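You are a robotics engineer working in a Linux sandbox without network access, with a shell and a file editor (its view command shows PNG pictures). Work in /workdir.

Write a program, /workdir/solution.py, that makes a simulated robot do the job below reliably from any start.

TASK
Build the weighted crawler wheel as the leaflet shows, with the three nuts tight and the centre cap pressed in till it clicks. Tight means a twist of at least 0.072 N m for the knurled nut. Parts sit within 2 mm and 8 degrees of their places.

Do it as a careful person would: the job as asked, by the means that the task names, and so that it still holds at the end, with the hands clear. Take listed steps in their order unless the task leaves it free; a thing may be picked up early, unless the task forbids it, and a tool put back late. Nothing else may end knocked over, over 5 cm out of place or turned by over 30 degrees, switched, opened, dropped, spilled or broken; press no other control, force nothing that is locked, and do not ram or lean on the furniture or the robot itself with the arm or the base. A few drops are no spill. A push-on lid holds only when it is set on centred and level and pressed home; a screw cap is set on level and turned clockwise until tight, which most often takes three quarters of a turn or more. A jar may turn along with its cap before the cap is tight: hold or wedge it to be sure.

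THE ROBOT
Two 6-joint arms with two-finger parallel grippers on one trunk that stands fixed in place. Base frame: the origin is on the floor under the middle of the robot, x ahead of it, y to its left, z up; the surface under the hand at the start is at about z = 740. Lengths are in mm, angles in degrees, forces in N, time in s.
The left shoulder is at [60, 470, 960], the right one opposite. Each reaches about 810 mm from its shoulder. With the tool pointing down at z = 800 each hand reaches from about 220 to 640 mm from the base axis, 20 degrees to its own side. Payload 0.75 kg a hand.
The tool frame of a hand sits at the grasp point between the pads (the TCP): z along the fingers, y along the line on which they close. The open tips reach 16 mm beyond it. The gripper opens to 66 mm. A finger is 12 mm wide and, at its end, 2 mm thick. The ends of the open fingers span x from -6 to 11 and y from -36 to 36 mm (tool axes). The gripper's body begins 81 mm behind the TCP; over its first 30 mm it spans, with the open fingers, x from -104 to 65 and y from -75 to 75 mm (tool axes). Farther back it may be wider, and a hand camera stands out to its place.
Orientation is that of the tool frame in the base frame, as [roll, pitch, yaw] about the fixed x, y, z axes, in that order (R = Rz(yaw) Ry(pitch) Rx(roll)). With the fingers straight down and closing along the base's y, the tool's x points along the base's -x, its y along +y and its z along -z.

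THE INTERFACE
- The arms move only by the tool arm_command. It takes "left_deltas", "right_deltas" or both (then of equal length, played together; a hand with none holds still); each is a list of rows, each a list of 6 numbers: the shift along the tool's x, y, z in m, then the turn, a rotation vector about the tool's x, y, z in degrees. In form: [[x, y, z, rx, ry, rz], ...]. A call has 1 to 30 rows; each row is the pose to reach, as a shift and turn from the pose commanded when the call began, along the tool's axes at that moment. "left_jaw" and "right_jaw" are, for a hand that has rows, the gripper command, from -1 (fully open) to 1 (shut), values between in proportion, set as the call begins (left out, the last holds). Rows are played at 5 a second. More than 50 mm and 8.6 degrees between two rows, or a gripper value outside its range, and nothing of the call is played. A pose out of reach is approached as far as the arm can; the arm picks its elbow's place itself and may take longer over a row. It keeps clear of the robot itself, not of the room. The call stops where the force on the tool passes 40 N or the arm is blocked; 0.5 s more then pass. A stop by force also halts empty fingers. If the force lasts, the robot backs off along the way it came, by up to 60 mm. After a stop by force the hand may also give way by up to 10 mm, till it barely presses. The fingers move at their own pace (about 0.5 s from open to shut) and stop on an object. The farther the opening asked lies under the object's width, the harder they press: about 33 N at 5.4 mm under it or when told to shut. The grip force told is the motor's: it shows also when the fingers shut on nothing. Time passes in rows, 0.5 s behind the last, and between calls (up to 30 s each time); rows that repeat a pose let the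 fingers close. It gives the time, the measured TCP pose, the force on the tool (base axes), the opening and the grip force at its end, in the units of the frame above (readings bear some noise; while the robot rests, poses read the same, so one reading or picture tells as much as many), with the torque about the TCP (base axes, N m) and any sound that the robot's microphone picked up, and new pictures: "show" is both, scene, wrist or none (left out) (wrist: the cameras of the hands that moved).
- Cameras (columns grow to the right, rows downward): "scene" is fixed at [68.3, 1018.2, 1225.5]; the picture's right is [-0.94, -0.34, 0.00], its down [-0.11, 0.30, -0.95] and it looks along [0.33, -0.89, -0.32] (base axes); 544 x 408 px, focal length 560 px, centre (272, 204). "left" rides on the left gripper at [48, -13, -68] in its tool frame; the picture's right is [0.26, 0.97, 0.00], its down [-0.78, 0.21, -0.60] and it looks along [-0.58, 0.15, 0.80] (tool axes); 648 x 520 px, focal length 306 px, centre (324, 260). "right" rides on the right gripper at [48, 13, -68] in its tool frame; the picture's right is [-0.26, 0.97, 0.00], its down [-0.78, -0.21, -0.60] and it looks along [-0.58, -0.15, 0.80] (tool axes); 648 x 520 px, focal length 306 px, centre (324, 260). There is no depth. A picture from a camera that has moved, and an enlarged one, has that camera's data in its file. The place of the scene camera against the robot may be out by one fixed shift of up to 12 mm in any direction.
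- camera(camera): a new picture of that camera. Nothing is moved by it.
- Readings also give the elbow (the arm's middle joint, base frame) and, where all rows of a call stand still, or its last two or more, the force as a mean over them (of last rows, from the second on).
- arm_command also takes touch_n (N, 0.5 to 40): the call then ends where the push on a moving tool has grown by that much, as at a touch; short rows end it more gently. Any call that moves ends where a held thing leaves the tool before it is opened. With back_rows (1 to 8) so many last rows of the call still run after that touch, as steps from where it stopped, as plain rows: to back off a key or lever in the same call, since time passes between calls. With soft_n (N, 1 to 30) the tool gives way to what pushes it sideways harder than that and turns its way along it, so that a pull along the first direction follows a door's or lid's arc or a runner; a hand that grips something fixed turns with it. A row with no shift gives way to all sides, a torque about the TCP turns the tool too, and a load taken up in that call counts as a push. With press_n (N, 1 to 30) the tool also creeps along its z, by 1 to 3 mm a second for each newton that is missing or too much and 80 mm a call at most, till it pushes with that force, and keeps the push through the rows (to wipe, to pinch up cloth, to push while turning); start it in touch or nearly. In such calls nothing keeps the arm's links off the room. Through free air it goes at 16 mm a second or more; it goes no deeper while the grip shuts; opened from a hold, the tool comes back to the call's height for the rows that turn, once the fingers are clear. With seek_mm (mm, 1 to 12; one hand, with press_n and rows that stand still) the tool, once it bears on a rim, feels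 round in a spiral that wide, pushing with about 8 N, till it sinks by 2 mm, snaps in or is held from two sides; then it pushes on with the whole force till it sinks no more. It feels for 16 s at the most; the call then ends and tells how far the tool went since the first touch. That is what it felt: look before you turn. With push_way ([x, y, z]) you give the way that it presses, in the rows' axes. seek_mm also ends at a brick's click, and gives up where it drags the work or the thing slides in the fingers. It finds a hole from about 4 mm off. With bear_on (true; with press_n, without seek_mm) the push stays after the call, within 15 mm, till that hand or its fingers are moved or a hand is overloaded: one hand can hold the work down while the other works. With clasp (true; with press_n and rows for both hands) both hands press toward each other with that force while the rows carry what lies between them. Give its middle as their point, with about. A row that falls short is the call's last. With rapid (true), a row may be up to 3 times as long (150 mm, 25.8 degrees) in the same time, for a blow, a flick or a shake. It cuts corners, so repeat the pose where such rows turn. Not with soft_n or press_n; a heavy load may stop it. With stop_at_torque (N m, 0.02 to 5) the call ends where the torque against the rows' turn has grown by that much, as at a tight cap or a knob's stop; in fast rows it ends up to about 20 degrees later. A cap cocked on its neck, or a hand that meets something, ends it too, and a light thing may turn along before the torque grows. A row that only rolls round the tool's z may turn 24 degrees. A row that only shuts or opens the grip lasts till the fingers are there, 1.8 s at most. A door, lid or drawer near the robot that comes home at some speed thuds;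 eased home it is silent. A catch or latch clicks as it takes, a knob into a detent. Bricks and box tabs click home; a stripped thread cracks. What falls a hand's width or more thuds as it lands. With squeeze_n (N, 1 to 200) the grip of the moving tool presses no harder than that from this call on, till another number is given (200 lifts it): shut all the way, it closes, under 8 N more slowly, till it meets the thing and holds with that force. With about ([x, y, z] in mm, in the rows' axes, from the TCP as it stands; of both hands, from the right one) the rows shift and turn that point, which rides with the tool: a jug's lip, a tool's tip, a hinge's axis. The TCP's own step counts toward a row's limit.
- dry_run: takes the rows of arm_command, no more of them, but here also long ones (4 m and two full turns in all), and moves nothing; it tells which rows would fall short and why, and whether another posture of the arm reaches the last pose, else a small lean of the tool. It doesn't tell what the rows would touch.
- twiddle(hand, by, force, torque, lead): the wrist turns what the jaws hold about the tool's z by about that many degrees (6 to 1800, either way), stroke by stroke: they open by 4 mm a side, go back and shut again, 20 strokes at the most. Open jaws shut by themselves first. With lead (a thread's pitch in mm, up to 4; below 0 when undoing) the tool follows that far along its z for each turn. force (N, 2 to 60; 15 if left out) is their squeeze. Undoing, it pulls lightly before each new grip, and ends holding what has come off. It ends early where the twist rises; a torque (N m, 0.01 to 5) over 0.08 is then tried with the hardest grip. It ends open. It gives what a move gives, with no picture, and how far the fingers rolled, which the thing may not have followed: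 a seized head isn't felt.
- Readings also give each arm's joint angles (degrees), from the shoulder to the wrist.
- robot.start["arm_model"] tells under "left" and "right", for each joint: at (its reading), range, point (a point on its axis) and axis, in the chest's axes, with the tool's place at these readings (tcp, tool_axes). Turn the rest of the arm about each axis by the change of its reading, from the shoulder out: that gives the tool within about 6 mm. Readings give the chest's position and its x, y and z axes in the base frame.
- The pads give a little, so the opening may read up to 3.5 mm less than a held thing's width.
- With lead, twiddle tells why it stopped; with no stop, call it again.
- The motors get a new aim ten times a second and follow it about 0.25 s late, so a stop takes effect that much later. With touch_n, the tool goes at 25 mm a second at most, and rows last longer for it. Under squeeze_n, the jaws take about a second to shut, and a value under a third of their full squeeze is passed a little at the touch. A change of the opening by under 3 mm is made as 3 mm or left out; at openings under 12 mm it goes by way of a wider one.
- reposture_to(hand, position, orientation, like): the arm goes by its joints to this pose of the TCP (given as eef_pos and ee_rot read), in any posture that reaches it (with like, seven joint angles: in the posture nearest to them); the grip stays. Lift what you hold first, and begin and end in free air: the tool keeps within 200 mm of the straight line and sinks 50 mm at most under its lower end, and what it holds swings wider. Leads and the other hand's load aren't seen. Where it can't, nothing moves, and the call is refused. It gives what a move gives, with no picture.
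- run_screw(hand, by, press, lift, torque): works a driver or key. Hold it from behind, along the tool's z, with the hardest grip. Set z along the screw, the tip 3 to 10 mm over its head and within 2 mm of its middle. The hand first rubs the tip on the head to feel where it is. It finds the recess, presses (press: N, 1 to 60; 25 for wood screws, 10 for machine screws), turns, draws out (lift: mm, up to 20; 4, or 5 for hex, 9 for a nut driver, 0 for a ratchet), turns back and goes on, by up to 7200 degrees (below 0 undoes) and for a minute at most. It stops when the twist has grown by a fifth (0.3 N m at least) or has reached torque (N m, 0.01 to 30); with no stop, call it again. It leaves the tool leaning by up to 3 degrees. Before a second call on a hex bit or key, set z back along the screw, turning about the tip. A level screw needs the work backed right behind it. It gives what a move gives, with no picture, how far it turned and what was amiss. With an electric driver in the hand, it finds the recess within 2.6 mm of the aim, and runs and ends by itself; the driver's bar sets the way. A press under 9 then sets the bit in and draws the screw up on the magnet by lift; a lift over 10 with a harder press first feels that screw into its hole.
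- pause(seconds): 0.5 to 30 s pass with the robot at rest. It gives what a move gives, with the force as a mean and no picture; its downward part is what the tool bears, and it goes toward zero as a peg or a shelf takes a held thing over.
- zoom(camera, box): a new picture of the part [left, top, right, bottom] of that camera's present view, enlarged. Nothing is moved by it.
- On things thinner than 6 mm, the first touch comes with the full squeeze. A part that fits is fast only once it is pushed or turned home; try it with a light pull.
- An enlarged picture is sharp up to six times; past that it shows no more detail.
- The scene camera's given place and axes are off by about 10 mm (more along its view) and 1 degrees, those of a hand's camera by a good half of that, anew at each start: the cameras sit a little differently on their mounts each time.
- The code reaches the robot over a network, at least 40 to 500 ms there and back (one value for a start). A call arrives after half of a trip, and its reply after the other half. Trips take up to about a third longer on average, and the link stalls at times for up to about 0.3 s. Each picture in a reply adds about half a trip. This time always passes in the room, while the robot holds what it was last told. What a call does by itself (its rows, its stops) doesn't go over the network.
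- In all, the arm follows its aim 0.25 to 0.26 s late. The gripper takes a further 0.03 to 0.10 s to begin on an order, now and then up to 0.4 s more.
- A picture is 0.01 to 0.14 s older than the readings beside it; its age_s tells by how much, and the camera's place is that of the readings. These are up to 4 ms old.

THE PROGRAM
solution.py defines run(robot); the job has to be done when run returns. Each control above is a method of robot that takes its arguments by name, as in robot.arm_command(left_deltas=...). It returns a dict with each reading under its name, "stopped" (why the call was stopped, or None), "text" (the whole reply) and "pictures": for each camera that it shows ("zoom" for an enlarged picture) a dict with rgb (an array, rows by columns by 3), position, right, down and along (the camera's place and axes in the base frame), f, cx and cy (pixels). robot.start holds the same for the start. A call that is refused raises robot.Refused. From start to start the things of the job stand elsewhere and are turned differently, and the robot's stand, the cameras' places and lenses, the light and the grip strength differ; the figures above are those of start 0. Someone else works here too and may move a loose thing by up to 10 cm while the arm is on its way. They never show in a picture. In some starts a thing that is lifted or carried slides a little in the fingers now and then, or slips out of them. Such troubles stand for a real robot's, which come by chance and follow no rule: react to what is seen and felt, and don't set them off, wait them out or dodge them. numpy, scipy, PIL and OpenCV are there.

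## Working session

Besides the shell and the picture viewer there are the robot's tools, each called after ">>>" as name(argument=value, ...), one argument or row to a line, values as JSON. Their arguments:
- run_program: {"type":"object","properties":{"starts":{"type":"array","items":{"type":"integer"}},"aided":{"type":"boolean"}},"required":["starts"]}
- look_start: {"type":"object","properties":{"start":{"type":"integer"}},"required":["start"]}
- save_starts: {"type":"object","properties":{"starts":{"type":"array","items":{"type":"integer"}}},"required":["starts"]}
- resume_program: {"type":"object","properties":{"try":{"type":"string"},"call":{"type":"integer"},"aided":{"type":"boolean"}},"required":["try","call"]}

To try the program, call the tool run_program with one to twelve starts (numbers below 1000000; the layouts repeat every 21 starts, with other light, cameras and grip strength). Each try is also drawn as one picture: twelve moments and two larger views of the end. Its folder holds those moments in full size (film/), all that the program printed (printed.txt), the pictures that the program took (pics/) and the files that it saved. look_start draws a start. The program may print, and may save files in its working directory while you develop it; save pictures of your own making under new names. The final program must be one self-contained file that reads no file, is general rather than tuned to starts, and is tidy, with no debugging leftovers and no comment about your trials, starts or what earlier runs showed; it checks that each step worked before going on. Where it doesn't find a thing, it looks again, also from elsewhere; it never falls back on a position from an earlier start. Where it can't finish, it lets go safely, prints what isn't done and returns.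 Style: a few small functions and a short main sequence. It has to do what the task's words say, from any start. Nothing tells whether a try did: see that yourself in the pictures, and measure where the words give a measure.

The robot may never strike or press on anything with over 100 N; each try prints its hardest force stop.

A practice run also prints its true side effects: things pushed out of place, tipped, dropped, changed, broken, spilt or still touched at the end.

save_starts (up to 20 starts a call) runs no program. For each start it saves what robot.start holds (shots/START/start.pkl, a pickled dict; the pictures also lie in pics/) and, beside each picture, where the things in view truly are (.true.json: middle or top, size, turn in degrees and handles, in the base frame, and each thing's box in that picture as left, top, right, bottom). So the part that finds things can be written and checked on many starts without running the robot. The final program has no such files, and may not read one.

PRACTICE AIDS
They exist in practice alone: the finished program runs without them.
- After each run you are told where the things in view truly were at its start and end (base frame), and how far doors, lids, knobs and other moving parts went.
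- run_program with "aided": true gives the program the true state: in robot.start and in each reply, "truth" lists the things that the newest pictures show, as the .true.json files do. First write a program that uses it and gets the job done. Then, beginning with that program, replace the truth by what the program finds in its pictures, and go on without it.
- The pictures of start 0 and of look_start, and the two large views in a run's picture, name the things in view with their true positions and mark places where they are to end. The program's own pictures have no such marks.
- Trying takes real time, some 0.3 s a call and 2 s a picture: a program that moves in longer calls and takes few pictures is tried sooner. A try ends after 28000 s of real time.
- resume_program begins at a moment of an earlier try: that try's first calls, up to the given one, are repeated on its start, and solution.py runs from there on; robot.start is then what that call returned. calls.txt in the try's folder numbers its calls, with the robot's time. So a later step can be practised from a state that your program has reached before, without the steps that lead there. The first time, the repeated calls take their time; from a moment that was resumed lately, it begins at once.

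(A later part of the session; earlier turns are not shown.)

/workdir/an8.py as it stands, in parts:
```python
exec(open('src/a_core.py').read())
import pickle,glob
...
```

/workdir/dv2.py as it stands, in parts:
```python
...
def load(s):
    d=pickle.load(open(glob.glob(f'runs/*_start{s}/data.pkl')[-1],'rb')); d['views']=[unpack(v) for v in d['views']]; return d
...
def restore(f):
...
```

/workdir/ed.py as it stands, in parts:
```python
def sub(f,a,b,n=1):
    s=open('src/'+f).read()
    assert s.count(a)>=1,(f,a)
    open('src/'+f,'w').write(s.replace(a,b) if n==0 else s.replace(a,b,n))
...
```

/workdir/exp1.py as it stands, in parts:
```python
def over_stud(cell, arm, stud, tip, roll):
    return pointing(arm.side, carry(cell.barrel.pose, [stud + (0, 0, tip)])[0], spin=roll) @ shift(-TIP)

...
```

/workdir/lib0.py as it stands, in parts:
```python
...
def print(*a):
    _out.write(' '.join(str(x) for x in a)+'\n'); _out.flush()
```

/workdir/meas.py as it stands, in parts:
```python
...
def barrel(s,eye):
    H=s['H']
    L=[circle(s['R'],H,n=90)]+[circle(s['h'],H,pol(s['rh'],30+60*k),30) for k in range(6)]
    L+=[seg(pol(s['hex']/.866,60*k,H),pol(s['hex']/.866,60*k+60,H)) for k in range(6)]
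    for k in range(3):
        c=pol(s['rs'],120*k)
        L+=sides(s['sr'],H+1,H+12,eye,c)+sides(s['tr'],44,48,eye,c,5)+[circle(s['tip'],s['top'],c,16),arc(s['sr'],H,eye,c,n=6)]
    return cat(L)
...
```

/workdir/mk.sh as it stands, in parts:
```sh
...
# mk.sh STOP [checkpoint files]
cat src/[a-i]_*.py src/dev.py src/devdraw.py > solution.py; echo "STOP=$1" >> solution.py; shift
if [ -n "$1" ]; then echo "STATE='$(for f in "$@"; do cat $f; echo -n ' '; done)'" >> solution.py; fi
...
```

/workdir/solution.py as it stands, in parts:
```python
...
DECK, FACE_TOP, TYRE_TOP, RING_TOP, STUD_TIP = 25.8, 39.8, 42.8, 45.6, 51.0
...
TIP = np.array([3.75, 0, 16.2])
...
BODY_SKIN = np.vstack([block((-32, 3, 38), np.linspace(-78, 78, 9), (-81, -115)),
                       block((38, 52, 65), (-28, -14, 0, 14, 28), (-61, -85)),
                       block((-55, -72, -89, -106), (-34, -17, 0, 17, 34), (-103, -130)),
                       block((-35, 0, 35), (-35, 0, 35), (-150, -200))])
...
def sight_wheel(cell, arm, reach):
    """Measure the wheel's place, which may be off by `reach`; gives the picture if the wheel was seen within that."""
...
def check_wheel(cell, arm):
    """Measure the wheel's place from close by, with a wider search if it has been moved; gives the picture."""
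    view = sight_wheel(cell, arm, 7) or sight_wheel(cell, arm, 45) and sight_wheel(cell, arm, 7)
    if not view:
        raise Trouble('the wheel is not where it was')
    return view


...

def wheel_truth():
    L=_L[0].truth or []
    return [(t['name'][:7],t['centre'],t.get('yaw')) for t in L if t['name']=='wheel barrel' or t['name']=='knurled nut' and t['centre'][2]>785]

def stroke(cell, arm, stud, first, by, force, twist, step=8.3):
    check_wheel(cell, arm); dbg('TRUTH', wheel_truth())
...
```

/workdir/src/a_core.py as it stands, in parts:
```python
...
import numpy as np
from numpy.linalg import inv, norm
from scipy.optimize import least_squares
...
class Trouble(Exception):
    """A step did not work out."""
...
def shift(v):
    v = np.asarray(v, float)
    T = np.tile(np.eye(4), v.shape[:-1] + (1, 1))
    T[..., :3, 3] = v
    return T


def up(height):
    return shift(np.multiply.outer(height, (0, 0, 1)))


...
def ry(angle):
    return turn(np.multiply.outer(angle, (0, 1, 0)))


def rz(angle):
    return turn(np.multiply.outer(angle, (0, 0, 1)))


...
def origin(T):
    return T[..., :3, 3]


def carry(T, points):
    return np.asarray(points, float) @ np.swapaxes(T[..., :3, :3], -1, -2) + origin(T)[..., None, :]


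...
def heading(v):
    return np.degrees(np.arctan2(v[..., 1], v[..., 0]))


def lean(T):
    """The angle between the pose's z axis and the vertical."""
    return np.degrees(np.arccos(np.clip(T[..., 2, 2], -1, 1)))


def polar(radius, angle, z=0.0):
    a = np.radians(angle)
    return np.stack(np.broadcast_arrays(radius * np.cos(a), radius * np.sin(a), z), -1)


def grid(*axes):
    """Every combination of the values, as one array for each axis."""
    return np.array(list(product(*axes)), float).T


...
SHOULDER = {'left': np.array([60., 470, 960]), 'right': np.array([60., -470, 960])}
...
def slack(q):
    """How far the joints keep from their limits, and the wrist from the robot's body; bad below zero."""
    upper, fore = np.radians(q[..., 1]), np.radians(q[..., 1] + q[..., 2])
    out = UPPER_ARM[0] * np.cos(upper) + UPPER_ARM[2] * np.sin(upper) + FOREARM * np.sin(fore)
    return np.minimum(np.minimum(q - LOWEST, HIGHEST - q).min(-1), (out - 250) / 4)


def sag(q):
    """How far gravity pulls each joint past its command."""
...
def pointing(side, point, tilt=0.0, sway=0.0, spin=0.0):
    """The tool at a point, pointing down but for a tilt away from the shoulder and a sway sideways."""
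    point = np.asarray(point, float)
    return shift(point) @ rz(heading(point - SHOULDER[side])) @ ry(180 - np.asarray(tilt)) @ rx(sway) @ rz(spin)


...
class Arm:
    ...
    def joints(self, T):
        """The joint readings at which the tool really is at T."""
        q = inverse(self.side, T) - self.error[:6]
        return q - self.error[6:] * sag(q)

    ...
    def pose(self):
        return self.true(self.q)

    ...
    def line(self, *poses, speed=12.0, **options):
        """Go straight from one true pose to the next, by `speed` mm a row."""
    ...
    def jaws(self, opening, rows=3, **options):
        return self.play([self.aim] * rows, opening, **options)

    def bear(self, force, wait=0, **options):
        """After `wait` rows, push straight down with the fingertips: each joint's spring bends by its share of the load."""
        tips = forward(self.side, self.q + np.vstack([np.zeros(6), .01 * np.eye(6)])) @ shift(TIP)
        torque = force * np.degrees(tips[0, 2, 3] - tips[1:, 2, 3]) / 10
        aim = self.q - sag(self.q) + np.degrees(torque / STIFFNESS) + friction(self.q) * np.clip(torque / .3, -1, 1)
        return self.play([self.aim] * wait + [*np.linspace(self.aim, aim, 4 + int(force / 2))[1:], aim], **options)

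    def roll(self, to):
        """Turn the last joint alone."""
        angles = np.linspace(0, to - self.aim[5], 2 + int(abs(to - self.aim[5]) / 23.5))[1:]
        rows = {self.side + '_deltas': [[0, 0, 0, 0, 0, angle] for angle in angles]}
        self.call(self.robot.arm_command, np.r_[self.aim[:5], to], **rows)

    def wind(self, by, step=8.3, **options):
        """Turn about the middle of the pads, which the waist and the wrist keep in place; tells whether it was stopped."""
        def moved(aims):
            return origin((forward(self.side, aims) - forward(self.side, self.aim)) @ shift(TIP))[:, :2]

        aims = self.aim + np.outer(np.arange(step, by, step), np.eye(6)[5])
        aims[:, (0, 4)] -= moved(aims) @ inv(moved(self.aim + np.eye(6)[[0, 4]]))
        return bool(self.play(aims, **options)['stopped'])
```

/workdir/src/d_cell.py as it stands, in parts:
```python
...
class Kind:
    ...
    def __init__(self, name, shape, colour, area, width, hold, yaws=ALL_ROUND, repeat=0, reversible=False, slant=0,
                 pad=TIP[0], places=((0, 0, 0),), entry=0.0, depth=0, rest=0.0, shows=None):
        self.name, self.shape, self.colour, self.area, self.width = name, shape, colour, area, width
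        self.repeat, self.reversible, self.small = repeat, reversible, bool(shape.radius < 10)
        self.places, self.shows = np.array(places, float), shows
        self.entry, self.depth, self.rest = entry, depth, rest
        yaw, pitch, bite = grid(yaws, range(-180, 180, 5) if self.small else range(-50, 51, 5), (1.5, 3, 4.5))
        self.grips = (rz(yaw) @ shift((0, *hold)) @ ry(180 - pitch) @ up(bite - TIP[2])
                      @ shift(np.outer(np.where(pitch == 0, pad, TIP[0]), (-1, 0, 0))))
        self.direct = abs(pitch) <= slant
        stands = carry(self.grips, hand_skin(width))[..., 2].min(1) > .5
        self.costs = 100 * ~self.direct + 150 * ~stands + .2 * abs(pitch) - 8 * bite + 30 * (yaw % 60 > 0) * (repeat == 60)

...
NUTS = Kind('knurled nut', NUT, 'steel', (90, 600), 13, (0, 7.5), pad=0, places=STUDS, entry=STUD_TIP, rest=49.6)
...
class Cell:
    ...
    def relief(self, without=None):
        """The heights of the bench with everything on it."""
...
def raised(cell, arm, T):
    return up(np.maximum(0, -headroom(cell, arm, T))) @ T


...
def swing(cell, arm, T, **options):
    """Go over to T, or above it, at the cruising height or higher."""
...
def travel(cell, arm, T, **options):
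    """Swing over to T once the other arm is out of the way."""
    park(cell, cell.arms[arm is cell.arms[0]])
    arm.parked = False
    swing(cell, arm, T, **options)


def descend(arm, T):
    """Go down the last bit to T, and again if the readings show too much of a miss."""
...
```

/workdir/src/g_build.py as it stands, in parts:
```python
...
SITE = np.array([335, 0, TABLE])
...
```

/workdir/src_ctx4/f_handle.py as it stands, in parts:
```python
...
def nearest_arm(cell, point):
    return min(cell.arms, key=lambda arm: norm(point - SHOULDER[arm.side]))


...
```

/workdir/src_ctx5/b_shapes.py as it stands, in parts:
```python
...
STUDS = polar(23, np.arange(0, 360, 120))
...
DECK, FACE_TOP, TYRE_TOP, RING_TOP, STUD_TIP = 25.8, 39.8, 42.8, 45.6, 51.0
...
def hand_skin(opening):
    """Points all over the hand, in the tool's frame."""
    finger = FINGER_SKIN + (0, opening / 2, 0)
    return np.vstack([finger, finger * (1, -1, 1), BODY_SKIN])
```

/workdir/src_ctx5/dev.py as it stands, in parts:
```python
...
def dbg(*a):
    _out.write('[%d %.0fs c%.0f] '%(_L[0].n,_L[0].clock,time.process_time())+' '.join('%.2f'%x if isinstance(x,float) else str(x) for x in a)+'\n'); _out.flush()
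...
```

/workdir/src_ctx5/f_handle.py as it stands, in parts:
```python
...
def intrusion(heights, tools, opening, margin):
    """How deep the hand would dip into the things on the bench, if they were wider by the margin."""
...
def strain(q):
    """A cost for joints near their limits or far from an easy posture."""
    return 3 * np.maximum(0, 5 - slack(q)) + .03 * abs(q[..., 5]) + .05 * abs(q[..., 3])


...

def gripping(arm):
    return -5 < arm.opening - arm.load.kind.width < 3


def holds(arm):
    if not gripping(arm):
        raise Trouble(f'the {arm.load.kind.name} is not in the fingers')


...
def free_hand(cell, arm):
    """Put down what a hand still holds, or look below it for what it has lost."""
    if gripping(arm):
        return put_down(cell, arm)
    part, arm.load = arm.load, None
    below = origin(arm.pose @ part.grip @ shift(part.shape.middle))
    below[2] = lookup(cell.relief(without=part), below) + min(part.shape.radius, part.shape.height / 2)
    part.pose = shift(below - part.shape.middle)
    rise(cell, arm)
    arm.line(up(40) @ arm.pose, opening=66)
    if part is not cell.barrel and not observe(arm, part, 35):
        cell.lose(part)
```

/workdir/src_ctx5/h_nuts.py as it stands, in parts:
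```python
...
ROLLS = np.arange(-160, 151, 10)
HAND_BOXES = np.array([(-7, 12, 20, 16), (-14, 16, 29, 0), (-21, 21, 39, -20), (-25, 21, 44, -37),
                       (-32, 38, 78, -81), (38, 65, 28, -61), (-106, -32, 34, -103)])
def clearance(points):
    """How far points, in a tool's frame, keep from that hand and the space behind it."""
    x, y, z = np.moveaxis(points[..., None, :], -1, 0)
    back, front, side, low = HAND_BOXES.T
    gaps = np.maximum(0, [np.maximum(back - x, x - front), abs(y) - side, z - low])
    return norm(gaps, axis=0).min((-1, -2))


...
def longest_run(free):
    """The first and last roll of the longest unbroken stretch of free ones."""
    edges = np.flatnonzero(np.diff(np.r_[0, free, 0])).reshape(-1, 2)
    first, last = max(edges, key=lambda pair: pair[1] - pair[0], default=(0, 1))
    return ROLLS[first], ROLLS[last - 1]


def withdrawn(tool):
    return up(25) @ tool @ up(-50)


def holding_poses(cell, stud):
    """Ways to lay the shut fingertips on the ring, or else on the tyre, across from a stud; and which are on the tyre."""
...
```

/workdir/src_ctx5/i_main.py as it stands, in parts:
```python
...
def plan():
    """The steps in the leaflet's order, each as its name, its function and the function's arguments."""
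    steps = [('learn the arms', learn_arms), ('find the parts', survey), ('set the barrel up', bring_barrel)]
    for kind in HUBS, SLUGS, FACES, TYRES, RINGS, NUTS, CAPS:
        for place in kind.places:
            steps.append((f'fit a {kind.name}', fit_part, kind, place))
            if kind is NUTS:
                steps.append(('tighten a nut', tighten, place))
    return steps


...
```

```bash
cd /workdir && ls runs | tail -15; grep -E '^\[' runs/031*/dbg.txt | grep -E 'STROKE|TRUTH|descend|#' | cut -c1-230 | tail -32; echo; grep -E '^\[' runs/032*/dbg.txt | grep -E 'STROKE|TRUTH|descend|#' | cut -c1-260 | tail -28
```

```text
029_start99
030_start105
030_start106
030_start107
030_start108
030_start109
030_start110
030_start113
030_start117
030_start118
030_start120
030_start122
030_start124
031_start105
032_start105
[448 1053s c5]       descend [ 0.21 -0.69  0.72]
[450 1061s c5] STROKE 6 0.12 False 29.06 11.20 [-0.72  0.32 -0.19] [-1.9, 0.8, 7.2] [0.16, 0.04, 0.09]
[453 1065s c5] TRUTH [('wheel b', [327.0, 13.0, 765.0], -52.0), ('knurled', [345.0, 27.0, 791.0], -27.0)]
[454 1068s c5]       descend [1.64 0.8  3.77]
[455 1070s c5]       descend [ 0.58 -0.9   2.96]
[456 1072s c5]       descend [ 0.21 -1.66  1.36]
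[457 1074s c5]       descend [-0.45 -0.74 -1.05]
[459 1083s c5] STROKE 6 0.16 False 29.72 11.20 [-0.9   0.37 -1.67] [-1.0, 2.4, 7.2] [0.2, 0.08, -0.02]
[462 1087s c6] TRUTH [('wheel b', [325.0, 14.0, 765.0], -57.0), ('knurled', [345.0, 27.0, 791.0], -33.0)]
[463 1090s c6]       descend [ 0.09 -2.25  4.51]
[464 1092s c6]       descend [-1.22 -0.56  1.42]
[465 1095s c6]       descend [-0.37 -1.93  2.41]
[466 1097s c6]       descend [-0.07  1.36  0.81]
[468 1107s c6] STROKE 6 0.22 False 28.96 11.50 [-2.    1.01  0.42] [1.3, -0.8, 8.7] [0.34, 0.11, 0.08]
[473 1111s c7] TRUTH [('wheel b', [319.0, 24.0, 765.0], -82.0), ('knurled', [342.0, 27.0, 791.0], -62.0)]
[474 1116s c7]       descend [1.72 0.9  3.44]
[475 1118s c7]       descend [-0.11  0.13 -0.46]
[477 1127s c7] STROKE 3 0.12 False 28.68 11.20 [-0.82  0.92 -0.86] [-8.5, 11.9, 3.8] [-0.31, -0.18, 0.11]
[480 1131s c7] TRUTH [('wheel b', [318.0, 28.0, 765.0], -90.0), ('knurled', [341.0, 28.0, 791.0], -71.0)]
[481 1134s c7]       descend [-0.09  0.24  3.88]
[482 1136s c7]       descend [-0.17 -0.95  0.19]
[484 1146s c7] STROKE 3 0.16 False 29.11 11.80 [-1.39 -0.64  0.19] [-6.9, 10.6, 2.7] [-0.28, -0.23, 0.11]
[487 1150s c8] TRUTH [('wheel b', [320.0, 38.0, 765.0], -118.0), ('knurled', [341.0, 27.0, 791.0], -100.0)]
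[488 1153s c8]       descend [-0.53 -1.36  2.97]
[489 1155s c8]       descend [-0.23 -0.82  1.16]
[491 1162s c8] STROKE 10 0.22 False 29.39 0.00 [-2.26  3.95 -5.91] [-6.8, 10.3, 6.5] [-0.31, -0.16, 0.04]
[496 1166s c9] TRUTH [('wheel b', [324.0, 31.0, 765.0], -124.0), ('knurled', [343.0, 19.0, 791.0], -106.0)]
[497 1171s c9]       descend [-0.09 -1.09  3.17]
[498 1174s c9]       descend [ 1.07 -1.83  3.26]
[499 1176s c9]       descend [ 0.2  -0.18  0.46]
[501 1185s c9] STROKE 10 0.30 False 27.93 11.20 [-0.39  1.15 -1.04] [3.4, -4.5, 12.9] [0.15, 0.33, 0.23]
[504 1189s c9] TRUTH [('wheel b', [325.0, 34.0, 765.0], -129.0), ('knurled', [342.0, 19.0, 791.0], -113.0)]

[420 962s c4] TRUTH [('wheel b', [334.0, 4.0, 765.0], -46.0), ('knurled', [350.0, 20.0, 793.0], 88.0)]
[421 966s c4]       descend [-2.03 -0.34  0.85]
[422 968s c4]       descend [ 0.2  -0.58  1.04]
[424 978s c4] STROKE 6 0.12 False 248.57 11.20 [ 2.52  0.46 -0.17] [0.7, -0.5, 10.8] [-0.2, 0.04, 0.05]
[427 984s c4] TRUTH [('wheel b', [334.0, 4.0, 765.0], -46.0), ('knurled', [351.0, 20.0, 793.0], -159.0)]
[428 987s c4]       descend [-0.04 -0.94  1.03]
[430 998s c4] STROKE 6 0.12 False 248.43 11.80 [2.87 0.43 0.12] [-0.7, 3.9, 8.3] [-0.46, -0.12, 0.08]
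[433 1003s c5] TRUTH [('wheel b', [334.0, 4.0, 765.0], -47.0), ('knurled', [351.0, 20.0, 792.0], -48.0)]
[434 1006s c5]       descend [-1.13 -0.09  1.  ]
[436 1018s c5] STROKE 6 0.12 False 248.48 11.20 [1.03 0.89 0.1 ] [2.9, -1.3, 11.1] [-0.09, -0.04, 0.01]
[439 1024s c5] TRUTH [('wheel b', [334.0, 5.0, 765.0], -46.0), ('knurled', [350.0, 21.0, 792.0], 66.0)]
[440 1027s c5]       descend [-1.66 -0.14  0.05]
[443 1044s c5]    # arm_command stopped in row 30 (left hand): the torque grew by the amount asked; the commanded pose is now the measured one ['stopped in row 30 (left hand): the torque grew by the amount asked; the commanded pose is now the measured one']
[444 1044s c5] STROKE 12 0.03 3 True 88.20 11.20 [-2.12  2.05 -4.27] 17.60 [('wheel b', [332.0, 5.0, 765.0], -45.0), ('knurled', [349.0, 21.0, 791.0], 3.0)]
[446 1049s c5]    # arm_command stopped in row 4 (left hand): the torque grew by the amount asked; the commanded pose is now the measured one ['stopped in row 4 (left hand): the torque grew by the amount asked; the commanded pose is now the measured one']
[447 1049s c5] STROKE 12 0.03 3 True 7.66 11.20 [-2.14  2.44 -4.39] 11.80 [('wheel b', [332.0, 5.0, 765.0], -45.0), ('knurled', [349.0, 21.0, 791.0], -4.0)]
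[449 1056s c5]    # arm_command stopped in row 6 (left hand): the torque grew by the amount asked; the commanded pose is now the measured one ['stopped in row 6 (left hand): the torque grew by the amount asked; the commanded pose is now the measured one']
[450 1056s c5] STROKE 12 0.05 3 True 14.92 11.20 [-1.86  2.79 -4.72] 15.50 [('wheel b', [332.0, 6.0, 765.0], -46.0), ('knurled', [349.0, 22.0, 791.0], -17.0)]
[453 1065s c5] STROKE 12 0.07 3 False 28.79 11.50 [-1.46  3.7  -6.02] 15.40 [('wheel b', [330.0, 8.0, 765.0], -53.0), ('knurled', [349.0, 22.0, 791.0], -38.0)]
[456 1074s c5] STROKE 12 0.09 3 False 28.69 11.50 [-0.79  3.99 -6.6 ] 13.80 [('wheel b', [329.0, 9.0, 765.0], -57.0), ('knurled', [348.0, 22.0, 791.0], -66.0)]
[459 1082s c5] STROKE 12 0.12 3 False 28.78 11.50 [-2.33  2.58 -6.77] 14.30 [('wheel b', [324.0, 15.0, 765.0], -74.0), ('knurled', [346.0, 21.0, 791.0], -93.0)]
[461 1087s c5]    # arm_command stopped in row 3 (left hand): the torque grew by the amount asked; the commanded pose is now the measured one ['stopped in row 3 (left hand): the torque grew by the amount asked; the commanded pose is now the measured one']
[462 1087s c5] STROKE 12 0.12 3 True 1.29 11.50 [-2.55  2.7  -6.58] 14.50 [('wheel b', [323.0, 16.0, 765.0], -77.0), ('knurled', [346.0, 21.0, 791.0], -97.0)]
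[465 1095s c6] STROKE 12 0.15 3 False 28.49 11.50 [-3.85  1.92 -6.73] 15.80 [('wheel b', [321.0, 27.0, 765.0], -104.0), ('knurled', [344.0, 21.0, 791.0], -126.0)]
[468 1102s c6] STROKE 12 0.15 6 False 28.63 11.50 [-4.19  1.59 -6.5 ] 13.50 [('wheel b', [326.0, 37.0, 766.0], -133.0), ('knurled', [343.0, 22.0, 791.0], -154.0)]
[471 1108s c6] STROKE 12 0.20 6 False 28.19 11.50 [-4.38  1.45 -6.68] 15.70 [('wheel b', [336.0, 45.0, 765.0], -161.0), ('knurled', [343.0, 23.0, 791.0], 177.0)]
[473 1115s c6]    # arm_command stopped in row 7 (left hand): the torque grew by the amount asked; the commanded pose is now the measured one ['stopped in row 7 (left hand): the torque grew by the amount asked; the commanded pose is now the measured one']
[474 1115s c6] STROKE 16 0.20 3 True 16.77 11.50 [-4.87  2.78 -6.57] 17.70 [('wheel b', [342.0, 47.0, 766.0], -178.0), ('knurled', [343.0, 24.0, 791.0], 161.0)]
```

```bash
cd /workdir && cat q13.py; timeout 500 python q13.py 2>&1 | tail -30
```

```text
exec(open('dv2.py').read())
c=restore('runs/030_start118/ck_*_s16.txt')
stud=STUDS[0]
for yaw in range(0,181,15):
    c.barrel.pose=shift(SITE)@rz(yaw)
    tools,on_tyre=holding_poses(c,stud); out=[]
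    for need in (12,20,26):
      best={0:(0,),1:(0,)}
      for holder,turner in (c.arms,c.arms[::-1]):
        q=holder.joints(tools); fit=(slack(q)>0)&(slack(holder.joints(withdrawn(tools)))>0)
        turning=inv(over_stud(c,turner,stud,RING_TOP,ROLLS))
        for tool,t,s in zip(tools[fit],on_tyre[fit],slack(q[fit])):
            room=clearance(carry(turning@tool,hand_skin(0))); a,b=longest_run(room>need)
            best[int(t)]=max(best[int(t)],(int(b-a),round(s),holder.side[0],int(a)))
      out.append(f'{need}: ring {best[0]} tyre {best[1]}')
    print(yaw,' | '.join(out))
0 12: ring (0, 29, 'r', -160) tyre (150, 18, 'r', -160) | 20: ring (0, 29, 'r', -160) tyre (70, 15, 'r', -160) | 26: ring (0, 29, 'r', -160) tyre (20, 24, 'l', 110)
15 12: ring (50, 14, 'r', -140) tyre (180, 0, 'r', -160) | 20: ring (20, 7, 'r', -110) tyre (170, 0, 'r', -160) | 26: ring (0, 30, 'r', -160) tyre (40, 20, 'r', -140)
30 12: ring (160, 14, 'r', -160) tyre (170, 5, 'r', -160) | 20: ring (40, 14, 'r', -130) tyre (170, 2, 'r', -160) | 26: ring (10, 14, 'r', -110) tyre (80, 22, 'r', -160)
45 12: ring (170, 3, 'r', -160) tyre (200, 3, 'r', -160) | 20: ring (60, 15, 'r', -150) tyre (160, 7, 'r', -160) | 26: ring (30, 15, 'r', -130) tyre (80, 1, 'r', -160)
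60 12: ring (170, 3, 'r', -160) tyre (310, 24, 'r', -160) | 20: ring (60, 22, 'r', -160) tyre (160, 5, 'r', -160) | 26: ring (40, 16, 'r', -150) tyre (70, 2, 'r', -160)
75 12: ring (310, 17, 'r', -160) tyre (310, 23, 'r', -160) | 20: ring (70, 1, 'r', -160) tyre (160, 1, 'r', -160) | 26: ring (50, 15, 'r', -160) tyre (50, 4, 'r', -160)
90 12: ring (310, 20, 'r', -160) tyre (310, 17, 'r', -160) | 20: ring (50, 25, 'r', -160) tyre (160, 3, 'r', -160) | 26: ring (40, 22, 'r', -160) tyre (80, 25, 'r', -160)
105 12: ring (310, 20, 'r', -160) tyre (310, 9, 'r', -160) | 20: ring (50, 8, 'r', -160) tyre (160, 7, 'r', -160) | 26: ring (30, 25, 'r', -160) tyre (70, 25, 'r', -160)
120 12: ring (310, 21, 'r', -160) tyre (310, 24, 'r', -160) | 20: ring (30, 24, 'r', -160) tyre (160, 4, 'r', -160) | 26: ring (10, 25, 'r', -160) tyre (70, 6, 'r', -160)
135 12: ring (310, 15, 'r', -160) tyre (310, 24, 'r', -160) | 20: ring (30, 12, 'r', 120) tyre (150, 6, 'r', -160) | 26: ring (20, 2, 'r', 130) tyre (60, 9, 'r', -160)
150 12: ring (310, 7, 'r', -160) tyre (310, 23, 'r', -160) | 20: ring (40, 9, 'r', 110) tyre (140, 23, 'r', -160) | 26: ring (30, 1, 'r', 120) tyre (40, 24, 'r', -160)
165 12: ring (160, 6, 'r', -10) tyre (310, 17, 'r', -160) | 20: ring (50, 1, 'r', 100) tyre (150, 8, 'l', -160) | 26: ring (30, 5, 'r', 120) tyre (40, 9, 'l', -160)
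180 12: ring (160, 2, 'l', -160) tyre (180, 8, 'r', -30) | 20: ring (50, 5, 'l', -160) tyre (150, 0, 'l', -160) | 26: ring (30, 0, 'r', 110) tyre (50, 10, 'l', -160)
```

```bash
cd /workdir && cat > q18.py <<'E'
exec(open('dv2.py').read())
c=restore('runs/030_start118/ck_*_s16.txt')
stud=STUDS[0]
HAND_BOXES[-1,0]=-114
def gaps(points):
    x, y, z = np.moveaxis(points[..., None, :], -1, 0)
    back, front, side, low = HAND_BOXES.T
    return norm(np.maximum(0, [np.maximum(back - x, x - front), abs(y) - side, z - low]),axis=0)
skin=hand_skin(0)
for yaw in (30,60,90,120,180):
    c.barrel.pose=shift(SITE)@rz(yaw)
    tools,on_tyre=holding_poses(c,stud); out=[]
    best=(0,)
    for holder,turner in (c.arms,c.arms[::-1]):
        q=holder.joints(tools); fit=(slack(q)>0)&(slack(holder.joints(withdrawn(tools)))>0)&~on_tyre
        turning=inv(over_stud(c,turner,stud,RING_TOP+5,ROLLS))
        for tool,s in zip(tools[fit],slack(q[fit])):
            g=gaps(carry(turning@tool,skin)); room=g.min((1,2)); v=np.sort(room)[::-1][:10].mean()
            if v>best[0]: best=(v,holder.side,tool,g,s,holder.joints(tool))
    v,side,tool,g,s,q=best
    print('yaw',yaw,side,'tilt',lean(tool@ry(180)).round(),'slack',s.round(),q)
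    print('  room',g.min((1,2)).round().astype(int))
    print('  box ',g.min(1).argmin(1))
    print('  hz  ',skin[g.min(2).argmin(1),2].round().astype(int))
E
python q18.py
```

```text
yaw 30 right tilt 72.0 slack 14.0 [  39.64   43.61  112.1   122.89   60.74 -153.51]
  room [15 17 20 24 27 29 30 20 19 17 16 14 14 16 18 17 15  2  0  0  0  0  0  1 10 24 19 17 17 15 15 16]
  box  [1 1 1 1 1 1 1 4 2 2 1 1 1 1 2 1 1 6 6 6 6 6 6 6 6 2 2 2 1 1 1 1]
  hz   [   9   16   16   16   16   16    9 -103  -20  -20    4    4    9   13  -20    4    4 -103 -103 -103 -103 -103 -103 -103 -103  -20  -20  -20    4    4    9   13]
yaw 60 right tilt 68.0 slack 12.0 [  41.3    40.47  114.9   127.89   54.52 -138.79]
  room [20 25 28 30 31 30 28 24 20 17 17 17 19 20 19 16  3  0  0  0  0  0  0 10 27 25 21 19 17 18 19 20]
  box  [1 1 1 1 1 1 1 1 1 1 1 1 1 1 1 6 6 6 6 6 6 6 6 6 6 1 1 1 1 1 1 1]
  hz   [  16   16   16   16   16   16    9    4    9    9   13   16   16   16   13 -103 -103 -103 -103 -103 -103 -103 -103 -103 -103    4    9    9   13   16   16   16]
yaw 90 right tilt 64.0 slack 16.0 [ 40.7   39.7  113.8  123.84  50.13 119.79]
  room [32 34 33 30 27 22 20 17 15 20 21 21 17 18 23 12 10 10 10 10 10 10 10 10 20 22 16 20 22 19 17 14]
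  box  [0 0 5 0 0 4 4 4 4 4 4 4 4 4 1 6 6 6 6 6 6 6 6 6 6 4 4 4 4 4 4 4]
  hz   [ 16  16 -52  16  16 -81 -81 -81 -81 -81 -81 -81 -81 -81  13 -81 -81 -81 -81 -81 -81 -81 -81 -81 -81 -81 -81 -81 -81 -81 -81 -81]
yaw 120 right tilt 64.0 slack 24.0 [ 37.28  42.45 106.42 106.66  54.57 128.21]
  room [33 30 27 24 21 21 12 17 16 21 18 15 21 18 10 10 10 10 10 10 10 10 12 22 16 17 19 21 18 13 18 16]
  box  [0 0 0 1 4 4 4 4 4 4 4 4 1 6 6 6 6 6 6 6 6 6 6 1 4 4 4 4 4 4 4 4]
  hz   [ 16  16  16  13 -81 -81 -81 -81 -81 -81 -81 -81   9 -81 -81 -81 -81 -81 -81 -81 -81 -81 -81  13 -81 -81 -81 -81 -81 -81 -81 -81]
yaw 180 left tilt 72.0 slack 5.0 [-36.15  61.62  66.95 -72.49  81.19 129.09]
  room [25 28 30 30 30 26 22 18 16 16 17 18 19 18 16  5  0  0  0  0  1  5 14 26 22 20 17 16 17 18 19 18]
  box  [1 1 1 1 1 2 1 1 1 1 1 1 1 1 1 6 6 6 6 6 6 6 6 2 2 1 1 1 1 1 1 1]
  hz   [  16   16   16   16   13  -20    4    4    9   13   16   16   13    9   13 -103 -103 -103 -103 -103 -103 -103 -103  -20  -10    4    9   13   16   16   13    9]
```

```bash
cd /workdir && cat > q13.py <<'E'
exec(open('dv2.py').read())
c=restore('runs/030_start118/ck_*_s16.txt')
stud=STUDS[0]
for grow in (10,14,18):
  HAND_BOXES=np.array([(-7, 12, 20, 16), (-14, 16, 29, 0), (-21, 21, 39, -20), (-25, 21, 44, -37),
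                       (-32, 38, 78, -81), (38, 65, 28, -61), (-110, -32, 34, -103)],float)
  HAND_BOXES[4:]+=np.array([-1,1,1,1])*grow
  out=[]
  for yaw in range(0,181,15):
    c.barrel.pose=shift(SITE)@rz(yaw)
    tools,on_tyre=holding_poses(c,stud)
    best={0:(0,),1:(0,)}
    for holder,turner in (c.arms,c.arms[::-1]):
        q=holder.joints(tools); fit=(slack(q)>0)&(slack(holder.joints(withdrawn(tools)))>0)
        turning=inv(over_stud(c,turner,stud,RING_TOP+5,ROLLS))
        for tool,t,s in zip(tools[fit],on_tyre[fit],slack(q[fit])):
            room=clearance(carry(turning@tool,hand_skin(0))); a,b=longest_run(room>9)
            best[int(t)]=max(best[int(t)],(int(b-a),round(s),holder.side[0],int(a)))
    out.append(f'{yaw}: {best[0][0]}/{best[1][0]}')
  print(grow,' | '.join(out))
E
timeout 550 python q13.py
```

```text
10 0: 0/70 | 15: 70/170 | 30: 70/170 | 45: 160/160 | 60: 160/160 | 75: 160/150 | 90: 160/160 | 105: 150/160 | 120: 140/150 | 135: 140/150 | 150: 140/140 | 165: 140/140 | 180: 140/150
14 0: 0/60 | 15: 30/60 | 30: 70/160 | 45: 150/160 | 60: 150/150 | 75: 160/150 | 90: 150/140 | 105: 150/150 | 120: 140/150 | 135: 140/140 | 150: 120/140 | 165: 130/140 | 180: 130/150
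18 0: 0/10 | 15: 0/60 | 30: 60/70 | 45: 60/160 | 60: 150/150 | 75: 150/150 | 90: 150/140 | 105: 140/150 | 120: 140/150 | 135: 120/140 | 150: 120/130 | 165: 130/130 | 180: 50/130
```

```bash
cd /workdir && grep -E '^\[' runs/031*/dbg.txt | grep -E 'STROKE|descend|#|shut' | cut -c1-150 | sed -n 14,42p; grep -h "commanded pose" -r runs/030_start1*/dbg.txt | grep '^\[' | cut -d']' -f2 | cut -c1-170 | sed 's/[0-9]\+/N/g' | sort | uniq -c
```

```text
[414 938s c3]       descend [-1.23 -0.17  0.1 ]
[415 942s c3]    shut 11.80 [-0.94 -0.1  -0.  ] [3.9, -7.1, 13.6]
[416 953s c3] STROKE 6 0.12 False 248.77 11.80 [ 0.69  1.1  -0.71] [-4.6, 6.9, 9.8] [-0.28, -0.38, -0.05]
[420 962s c3]       descend [-0.26 -0.63  0.13]
[421 965s c3]    shut 11.20 [-0.08 -0.85  0.04] [-1.3, 1.7, 11.0]
[422 974s c3] STROKE 6 0.12 False 248.63 11.20 [ 2.55  0.73 -0.87] [3.6, -3.3, 10.8] [-0.08, 0.12, 0.04]
[426 982s c4]       descend [-0.44 -0.66  1.85]
[427 984s c4]       descend [ 1.53  0.89 -0.77]
[428 987s c4]       descend [ 1.15  0.39 -0.66]
[429 990s c4]    shut 11.80 [ 0.63  0.56 -0.86] [5.6, -9.9, 12.3]
[430 1001s c4] STROKE 6 0.12 False 248.35 11.80 [ 1.19  1.42 -1.96] [1.2, -2.2, 12.1] [-0.3, -0.07, 0.07]
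[434 1010s c4]       descend [-0.41 -0.03 -0.25]
[435 1013s c4]    shut 11.20 [-0.46  0.14 -0.35] [5.9, -8.9, 11.1]
[436 1022s c4] STROKE 6 0.12 False 248.72 11.20 [ 0.62  1.34 -1.25] [-1.4, 2.0, 9.3] [-0.13, -0.19, -0.02]
[440 1030s c5]       descend [-1.05  0.1   0.84]
[441 1034s c5]    shut 11.80 [-0.76  0.07  0.74] [6.0, -9.9, 13.5]
[442 1041s c5]    # arm_command stopped in row 15 (left hand): the torque grew by the amount asked; the commanded pose is now the measured one ['stopp
[442 1041s c5] STROKE 6 0.12 True 113.04 11.20 [-0.45  3.13 -0.71] [3.5, -6.7, 2.1] [0.32, 0.18, -0.11]
[446 1048s c5]       descend [-0.36 -1.42  3.93]
[447 1050s c5]       descend [ 1.2  -2.12  3.82]
[448 1053s c5]       descend [ 0.21 -0.69  0.72]
[449 1056s c5]    shut 11.80 [ 0.14 -0.7   0.62] [-5.3, 9.1, 8.5]
[450 1061s c5] STROKE 6 0.12 False 29.06 11.20 [-0.72  0.32 -0.19] [-1.9, 0.8, 7.2] [0.16, 0.04, 0.09]
[454 1068s c5]       descend [1.64 0.8  3.77]
[455 1070s c5]       descend [ 0.58 -0.9   2.96]
[456 1072s c5]       descend [ 0.21 -1.66  1.36]
[457 1074s c5]       descend [-0.45 -0.74 -1.05]
[458 1078s c5]    shut 11.80 [-0.45 -0.68 -1.04] [-1.6, 3.1, 8.0]
[459 1083s c5] STROKE 6 0.16 False 29.72 11.20 [-0.9   0.37 -1.67] [-1.0, 2.4, 7.2] [0.2, 0.08, -0.02]
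      8     # arm_command stopped in row N (left hand): the held thing left the tool; the commanded pose is now the measured one ['stopped in row N (left hand): the held thing le
     14     # arm_command stopped in row N (left hand): the torque grew by the amount asked; the commanded pose is now the measured one ['stopped in row N (left hand): the torq
     18     # arm_command stopped in row N (left hand): the torque grew by the amount asked; the commanded pose is now the measured one ['stopped in row N (left hand): the torque
      3     # arm_command stopped in row N (right hand): the held thing left the tool; the commanded pose is now the measured one ['stopped in row N (right hand): the held thin
      9     # arm_command stopped in row N (right hand): the held thing left the tool; the commanded pose is now the measured one ['stopped in row N (right hand): the held thing 
      9     # arm_command stopped in row N (right hand): the torque grew by the amount asked; the commanded pose is now the measured one ['stopped in row N (right hand): the to
     16     # arm_command stopped in row N (right hand): the torque grew by the amount asked; the commanded pose is now the measured one ['stopped in row N (right hand): the torq
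      1  !!!! TROUBLE the left arm was stopped (stopped in row N (left hand): the held thing left the tool; the commanded pose is now the measured one) Traceback (most recent cal
      2  !!!! TROUBLE the right arm was stopped (stopped in row N (right hand): the held thing left the tool; the commanded pose is now the measured one) Traceback (most recent c
```

```bash
cd /workdir && cat > src/h_nuts.py <<'E'


# ---------------------------------------------------------------- the nuts and the cap

TWIST = .12  # N m: well over the 0.072 asked for, as the arm feels a twist only roughly
THREAD = .7
ROLLS = np.arange(-160, 151, 10)
HAND_BOXES = np.array([(-7, 12, 20, 16), (-14, 16, 29, 0), (-21, 21, 39, -20), (-25, 21, 44, -37),
                       (-46, 52, 92, -67), (24, 79, 42, -47), (-124, -18, 48, -89)])


def start_thread(arm):
    """Give the held nut its first third of a turn, gently."""
    arm.jaws(0, squeeze_n=10)
    arm.wind(120, 8.3)


def over_stud(cell, arm, stud, tip, roll):
    """The tool straight over a stud, with its fingertips at a height on the wheel and its last joint at `roll`."""
    return pointing(arm.side, carry(cell.barrel.pose, [stud + (0, 0, tip)])[0], spin=roll) @ shift(-TIP)


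def stroke(cell, arm, stud, first, by, step):
    """Grip the last nut afresh and turn it; tells whether it soon resisted with the full twist.

    The hand bears down a little, or the nut would lift the wheel off the bench."""
    descend(arm, over_stud(cell, arm, stud, RING_TOP + 5.5, first))
    arm.bear(6, wait=4, opening=0)
    start = arm.q[5]
    stopped = gripping(arm, NUTS) and arm.wind(by, step, stop_at_torque=TWIST)
    turned, gripped = arm.q[5] - start, gripping(arm, NUTS)
    dbg('   stroke', step, stopped, turned, arm.opening, origin(inv(cell.barrel.pose @ shift(stud)) @ arm.pose @ shift(TIP)), arm.robot.last[arm.side + '_ft_force'])
    arm.line(*[arm.pose] * 3, up(12) @ arm.pose, opening=24)
    if arm.unsure:
        arm.aim = arm.q - sag(arm.q)
    arm.roll(first)
    if not gripped:
        raise Trouble('the fingers have lost hold of a nut')
    cell.fitted[-1] = NUTS, cell.fitted[-1][1] @ up(-THREAD * turned / 360)
    return stopped and turned < 35


def run_down(cell, stud):
    """Spin the last nut down its stud, to a little short of the ring."""
    arm = nearest_arm(cell, carry(cell.barrel.pose, [stud])[0])
    travel(cell, arm, over_stud(cell, arm, stud, STUD_TIP + 14, -125), opening=24)
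    for _ in range(12):
        if cell.fitted[-1][1][2, 3] < RING_TOP + .3:
            return
        check_wheel(cell, arm); dbg('   TRUTH', wheel_truth())
        stroke(cell, arm, stud, -125, 245, 8.3)
    raise Trouble('a nut does not run down its stud')


def clearance(points):
    """How far points, in a tool's frame, keep from that hand, a margin round its body and the space behind it."""
    x, y, z = np.moveaxis(points[..., None, :], -1, 0)
    back, front, side, low = HAND_BOXES.T
    gaps = np.maximum(0, [np.maximum(back - x, x - front), abs(y) - side, z - low])
    return norm(gaps, axis=0).min((-1, -2))


def withdrawn(tool):
    return up(25) @ tool @ up(-50)


def holding_poses(cell, stud):
    """Ways to lay the shut fingertips on the ring, or else on the tyre, across from a stud; and which are on the tyre."""
    aside, yaw, tilt, spin = grid((-50, -20, 0, 20, 50), range(-75, 76, 15), (56, 64, 68, 72), range(-180, 180, 15))
    on_tyre = abs(aside) > 30
    spots = carry(cell.barrel.pose, polar(24 + 15 * on_tyre, heading(-stud) + aside, np.where(on_tyre, TYRE_TOP, RING_TOP)))
    tools = shift(spots) @ rz(heading(origin(cell.barrel.pose) - spots) + yaw) @ ry(180 - tilt) @ rz(spin) @ shift(-TIP)
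    dip = spots[:, 2] - carry(tools, hand_skin(0)[:-len(BODY_SKIN)])[..., 2].min(1)
    tools = up(dip) @ tools
    tall = cell.relief() * (cell.relief() > cell.barrel.pose[2, 3] + RING_TOP + 3)
    fit = ((dip < 5) & (intrusion(cell.relief(without=cell.barrel), up(-8) @ tools, 0, 4) == 0)
           & (intrusion(tall, up(-1) @ tools, 0, 2) == 0))
    return tools[fit], on_tyre[fit]


def plan_hold(cell, stud):
    """Which hand holds the wheel and at what pose, and which hand turns the nut through 90 degrees from what roll."""
    tools, on_tyre = holding_poses(cell, stud)
    plans = []
    for holder, turner in (cell.arms, cell.arms[::-1]):
        q = holder.joints(tools)
        fit = (slack(q) > 0) & (slack(holder.joints(withdrawn(tools))) > 0)
        turning = inv(over_stud(cell, turner, stud, RING_TOP + 5, ROLLS))
        for tool, cost in zip(tools[fit], strain(q[fit]) / 3 + TYRE_COST * on_tyre[fit]):
            room = sliding_window_view(clearance(carry(turning @ tool, hand_skin(0))), 10).min(1)
            if room.max() > 5:
                plans.append((room.max() - cost, holder, tool, turner, ROLLS[np.argmax(room)]))
    if not plans:
        raise Trouble('no hand can hold the wheel')
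    score, *plan = max(plans, key=lambda plan: plan[0])
    dbg('hold', heading(carry(cell.barrel.pose, [stud])[0] - origin(cell.barrel.pose)), len(plans), score, plan[0].side, *plan[3:], plan[0].joints(plan[1]), lean(plan[1] @ ry(180)), heading(-plan[1][:, 2]), 'r', norm(origin(inv(cell.barrel.pose) @ plan[1] @ shift(TIP))[:2]))
    return plan

TYRE_COST = 10

def press_down(arm):
    """Press on what lies under the fingertips until the arm reads about 15 N."""
    for force in (7, 10, 13, 16):
        reading = arm.bear(force)[arm.side + '_ft_force'][2]
        dbg('   press', force, reading, origin(arm.pose @ shift(TIP)))
        if reading > 14:
            return


def turn_tight(cell, holder, arm, stud, first):
    """Turn the last nut by slow strokes till it resists a fresh grip with the full twist."""
    for count in range(12):
        if holder.unsure or not count:
            press_down(holder)
        sight_wheel(cell, arm, 7); dbg('   TRUTH', wheel_truth())
        if stroke(cell, arm, stud, first, 92, 3):
            return
    raise Trouble('a nut is not tight yet')


def tighten(cell, stud):
    """Make the last nut tight, while the other hand keeps the wheel from turning along."""
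    holder, hold, arm, first = plan_hold(cell, stud)
    travel(cell, holder, withdrawn(hold), opening=0)
    holder.line(*up(np.array([25, 10, 5, 2, 0, -2])) @ hold)
    arm.parked = False
    above = raised(cell, arm, over_stud(cell, arm, stud, STUD_TIP + 14, first))
    away = shift(polar(120, heading(SHOULDER[arm.side] - origin(above))))
    try:
        swing(cell, arm, away @ above, opening=24)
        arm.line(above)
        check_wheel(cell, arm)
        turn_tight(cell, holder, arm, stud, first)
        dbg('   TIGHT'); sight_wheel(cell, arm, 7); dbg('   TRUTH', wheel_truth())
    finally:
        arm.jaws(24)
        arm.line(raised(cell, arm, arm.pose), away @ raised(cell, arm, arm.pose))
        holder.line(up(12) @ holder.pose, withdrawn(hold))
    cell.fitted[-1] = NUTS, shift(stud) @ up(RING_TOP)


def click_home(arm):
    """Press the held cap in, harder each time, till it clicks."""
    for force in (6, 10, 14, 18, 23):
        reply = arm.bear(force)
        dbg('   click', force, reply[arm.side + '_ft_force'], origin(arm.pose @ arm.load.grip))
        if 'heard' in reply['text']:
            break
    arm.line(arm.pose)
E
python - <<'E'
exec(open('ed.py').read())
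sub('a_core.py','from numpy.linalg import inv, norm','from numpy.lib.stride_tricks import sliding_window_view\nfrom numpy.linalg import inv, norm')
sub('a_core.py','def wind(self, by, step=8.3, **options):','def wind(self, by, step, **options):')
sub('f_handle.py','''def gripping(arm):
    return -5 < arm.opening - arm.load.kind.width < 3''','''def gripping(arm, kind):
    return -5 < arm.opening - kind.width < 3''')
sub('f_handle.py','if not gripping(arm):','if not gripping(arm, arm.load.kind):')
sub('f_handle.py','    if gripping(arm):','    if gripping(arm, arm.load.kind):')
sub('d_cell.py',"pad=TIP[0], places","places")
sub('d_cell.py',"""        self.grips = (rz(yaw) @ shift((0, *hold)) @ ry(180 - pitch) @ up(bite - TIP[2])
                      @ shift(np.outer(np.where(pitch == 0, pad, TIP[0]), (-1, 0, 0))))""","""        self.grips = rz(yaw) @ shift((0, *hold)) @ ry(180 - pitch) @ up(bite) @ shift(-TIP)""")
sub('d_cell.py',"pad=0, ","")
sub('i_main.py',"steps.append(('tighten a nut', tighten, place))","steps += [('run a nut down', run_down, place), ('tighten a nut', tighten, place)]")
open('src/dev.py','a').write('''def wheel_truth():
    L=_L[0].truth or []; b=[t for t in L if t['name']=='wheel barrel']
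    if not b: return 'none'
    b=b[0]; return (b['centre'],b.get('yaw'),b.get('tilt'),[(t['centre'][2],round((t.get('yaw',0)-b.get('yaw',0))%360)) for t in L if t['name']=='knurled nut' and t['centre'][2]>785])
''')
E
cat > exp1.py <<'E'

_plain=turn_tight
def turn_tight(cell, holder, arm, stud, first):
    global TWIST, TYRE_COST
    n=sum(k is NUTS for k,_ in cell.fitted)
    if n==3: return _plain(cell, holder, arm, stud, first)
    TYRE_COST = -10 if n==1 else 10
    press_down(holder)
    for TWIST in (.04,.06,.08,.1,.12,.12,.15,.18):
        for k in range(7):
            if holder.unsure: press_down(holder)
            sight_wheel(cell, arm, 7); dbg('   TRUTH', wheel_truth(), 'NEXT', TWIST)
            n0=_L[0].n; arm.unsure=holder.unsure=False
            stroke(cell, arm, stud, first, 92, 3)
            if arm.unsure: break
            if TWIST>.05 and k>=1: break
    TWIST=.12
E
ls runs/030_start105/ck*; ./mk.sh 99 runs/030_start105/ck_0385_s14.txt && cat exp1.py >> solution.py
```

```text
runs/030_start105/ck_0041_s1.txt
runs/030_start105/ck_0107_s2.txt
runs/030_start105/ck_0147_s3.txt
runs/030_start105/ck_0178_s4.txt
runs/030_start105/ck_0208_s5.txt
runs/030_start105/ck_0226_s6.txt
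runs/030_start105/ck_0256_s7.txt
runs/030_start105/ck_0276_s8.txt
runs/030_start105/ck_0293_s9.txt
runs/030_start105/ck_0313_s10.txt
runs/030_start105/ck_0331_s11.txt
runs/030_start105/ck_0349_s12.txt
runs/030_start105/ck_0366_s13.txt
runs/030_start105/ck_0385_s14.txt
runs/030_start105/ck_0488_s15.txt
runs/030_start105/ck_0510_s16.txt
runs/030_start105/ck_0620_s17.txt
runs/030_start105/ck_0640_s18.txt
runs/030_start105/ck_0726_s19.txt
runs/030_start105/ck_0760_s20.txt
1635 solution.py
```

>>> resume_program(
  try="030_start105",
  call=385,
  aided=true,
)

```text
start 105: the program ran to its end; ended at 1599 s after 260 calls; force stops 0; side effects: none; picture: runs/033_start105/film.png
truly, at the start (base frame, mm): wheel barrel middle [568.0, -83.0, 765.0], turned -81.0 degrees; brass slug middle [506.0, 118.0, 762.0], turned -89.0 degrees; brass slug middle [533.0, -192.0, 755.0], turned 91.0 degrees; brass slug middle [550.0, 63.0, 762.0], turned 147.0 degrees; brass slug middle [514.0, -154.0, 755.0], turned 52.0 degrees; brass slug middle [584.0, 31.0, 762.0], turned 30.0 degrees; brass slug middle [477.0, -70.0, 755.0], turned -99.0 degrees; hex hub middle [600.0, 144.0, 760.0], turned 173.0 degrees; spoked face middle [466.0, 282.0, 747.0], turned -108.0 degrees; crawler tyre middle [590.0, -288.0, 768.0], turned -86.0 degrees; bead ring middle [464.0, -288.0, 757.0], turned -92.0 degrees; knurled nut middle [436.0, -503.0, 745.0], turned 152.0 degrees; knurled nut middle [316.0, -277.0, 745.0], turned 169.0 degrees; knurled nut middle [279.0, -330.0, 745.0], turned -46.0 degrees; centre cap middle [437.0, -445.0, 755.0], turned 78.0 degrees; wheel weight board middle [536.0, 108.0, 747.0], turned -89.0 degrees
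truly, at the end (base frame, mm): wheel barrel middle [359.0, 48.0, 765.0], turned 158.0 degrees; spoked face middle [360.0, 48.0, 773.0], turned 38.0 degrees; crawler tyre middle [360.0, 47.0, 762.0], turned 117.0 degrees; bead ring middle [359.0, 47.0, 783.0], turned 158.0 degrees; knurled nut middle [380.0, -278.0, 745.0], turned 176.0 degrees; knurled nut middle [351.0, 26.0, 791.0], turned 166.0 degrees; knurled nut middle [429.0, -73.0, 745.0], turned 137.0 degrees; centre cap middle [439.0, -443.0, 755.0], turned 51.0 degrees; wheel tyre board middle [530.0, -345.0, 747.0], turned -92.0 degrees; yellow phase lead middle [603.0, 407.0, 750.0]; blue phase lead middle [604.0, 317.0, 750.0]; first lead board middle [628.0, 362.0, 743.0], turned -90.0 degrees; orange phase lead middle [603.0, -559.0, 750.0]; second lead board middle [628.0, -559.0, 743.0], turned -90.0 degrees; yellow bullet plug middle [695.0, 385.0, 753.0], turned -90.0 degrees; yellow bullet plug middle [695.0, 429.0, 753.0], turned -90.0 degrees
Stopped, as the wheel is out of reach. Not done: fit a knurled nut; run a nut down; tighten a nut; fit a knurled nut; run a nut down; tighten a nut; fit a centre cap
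```

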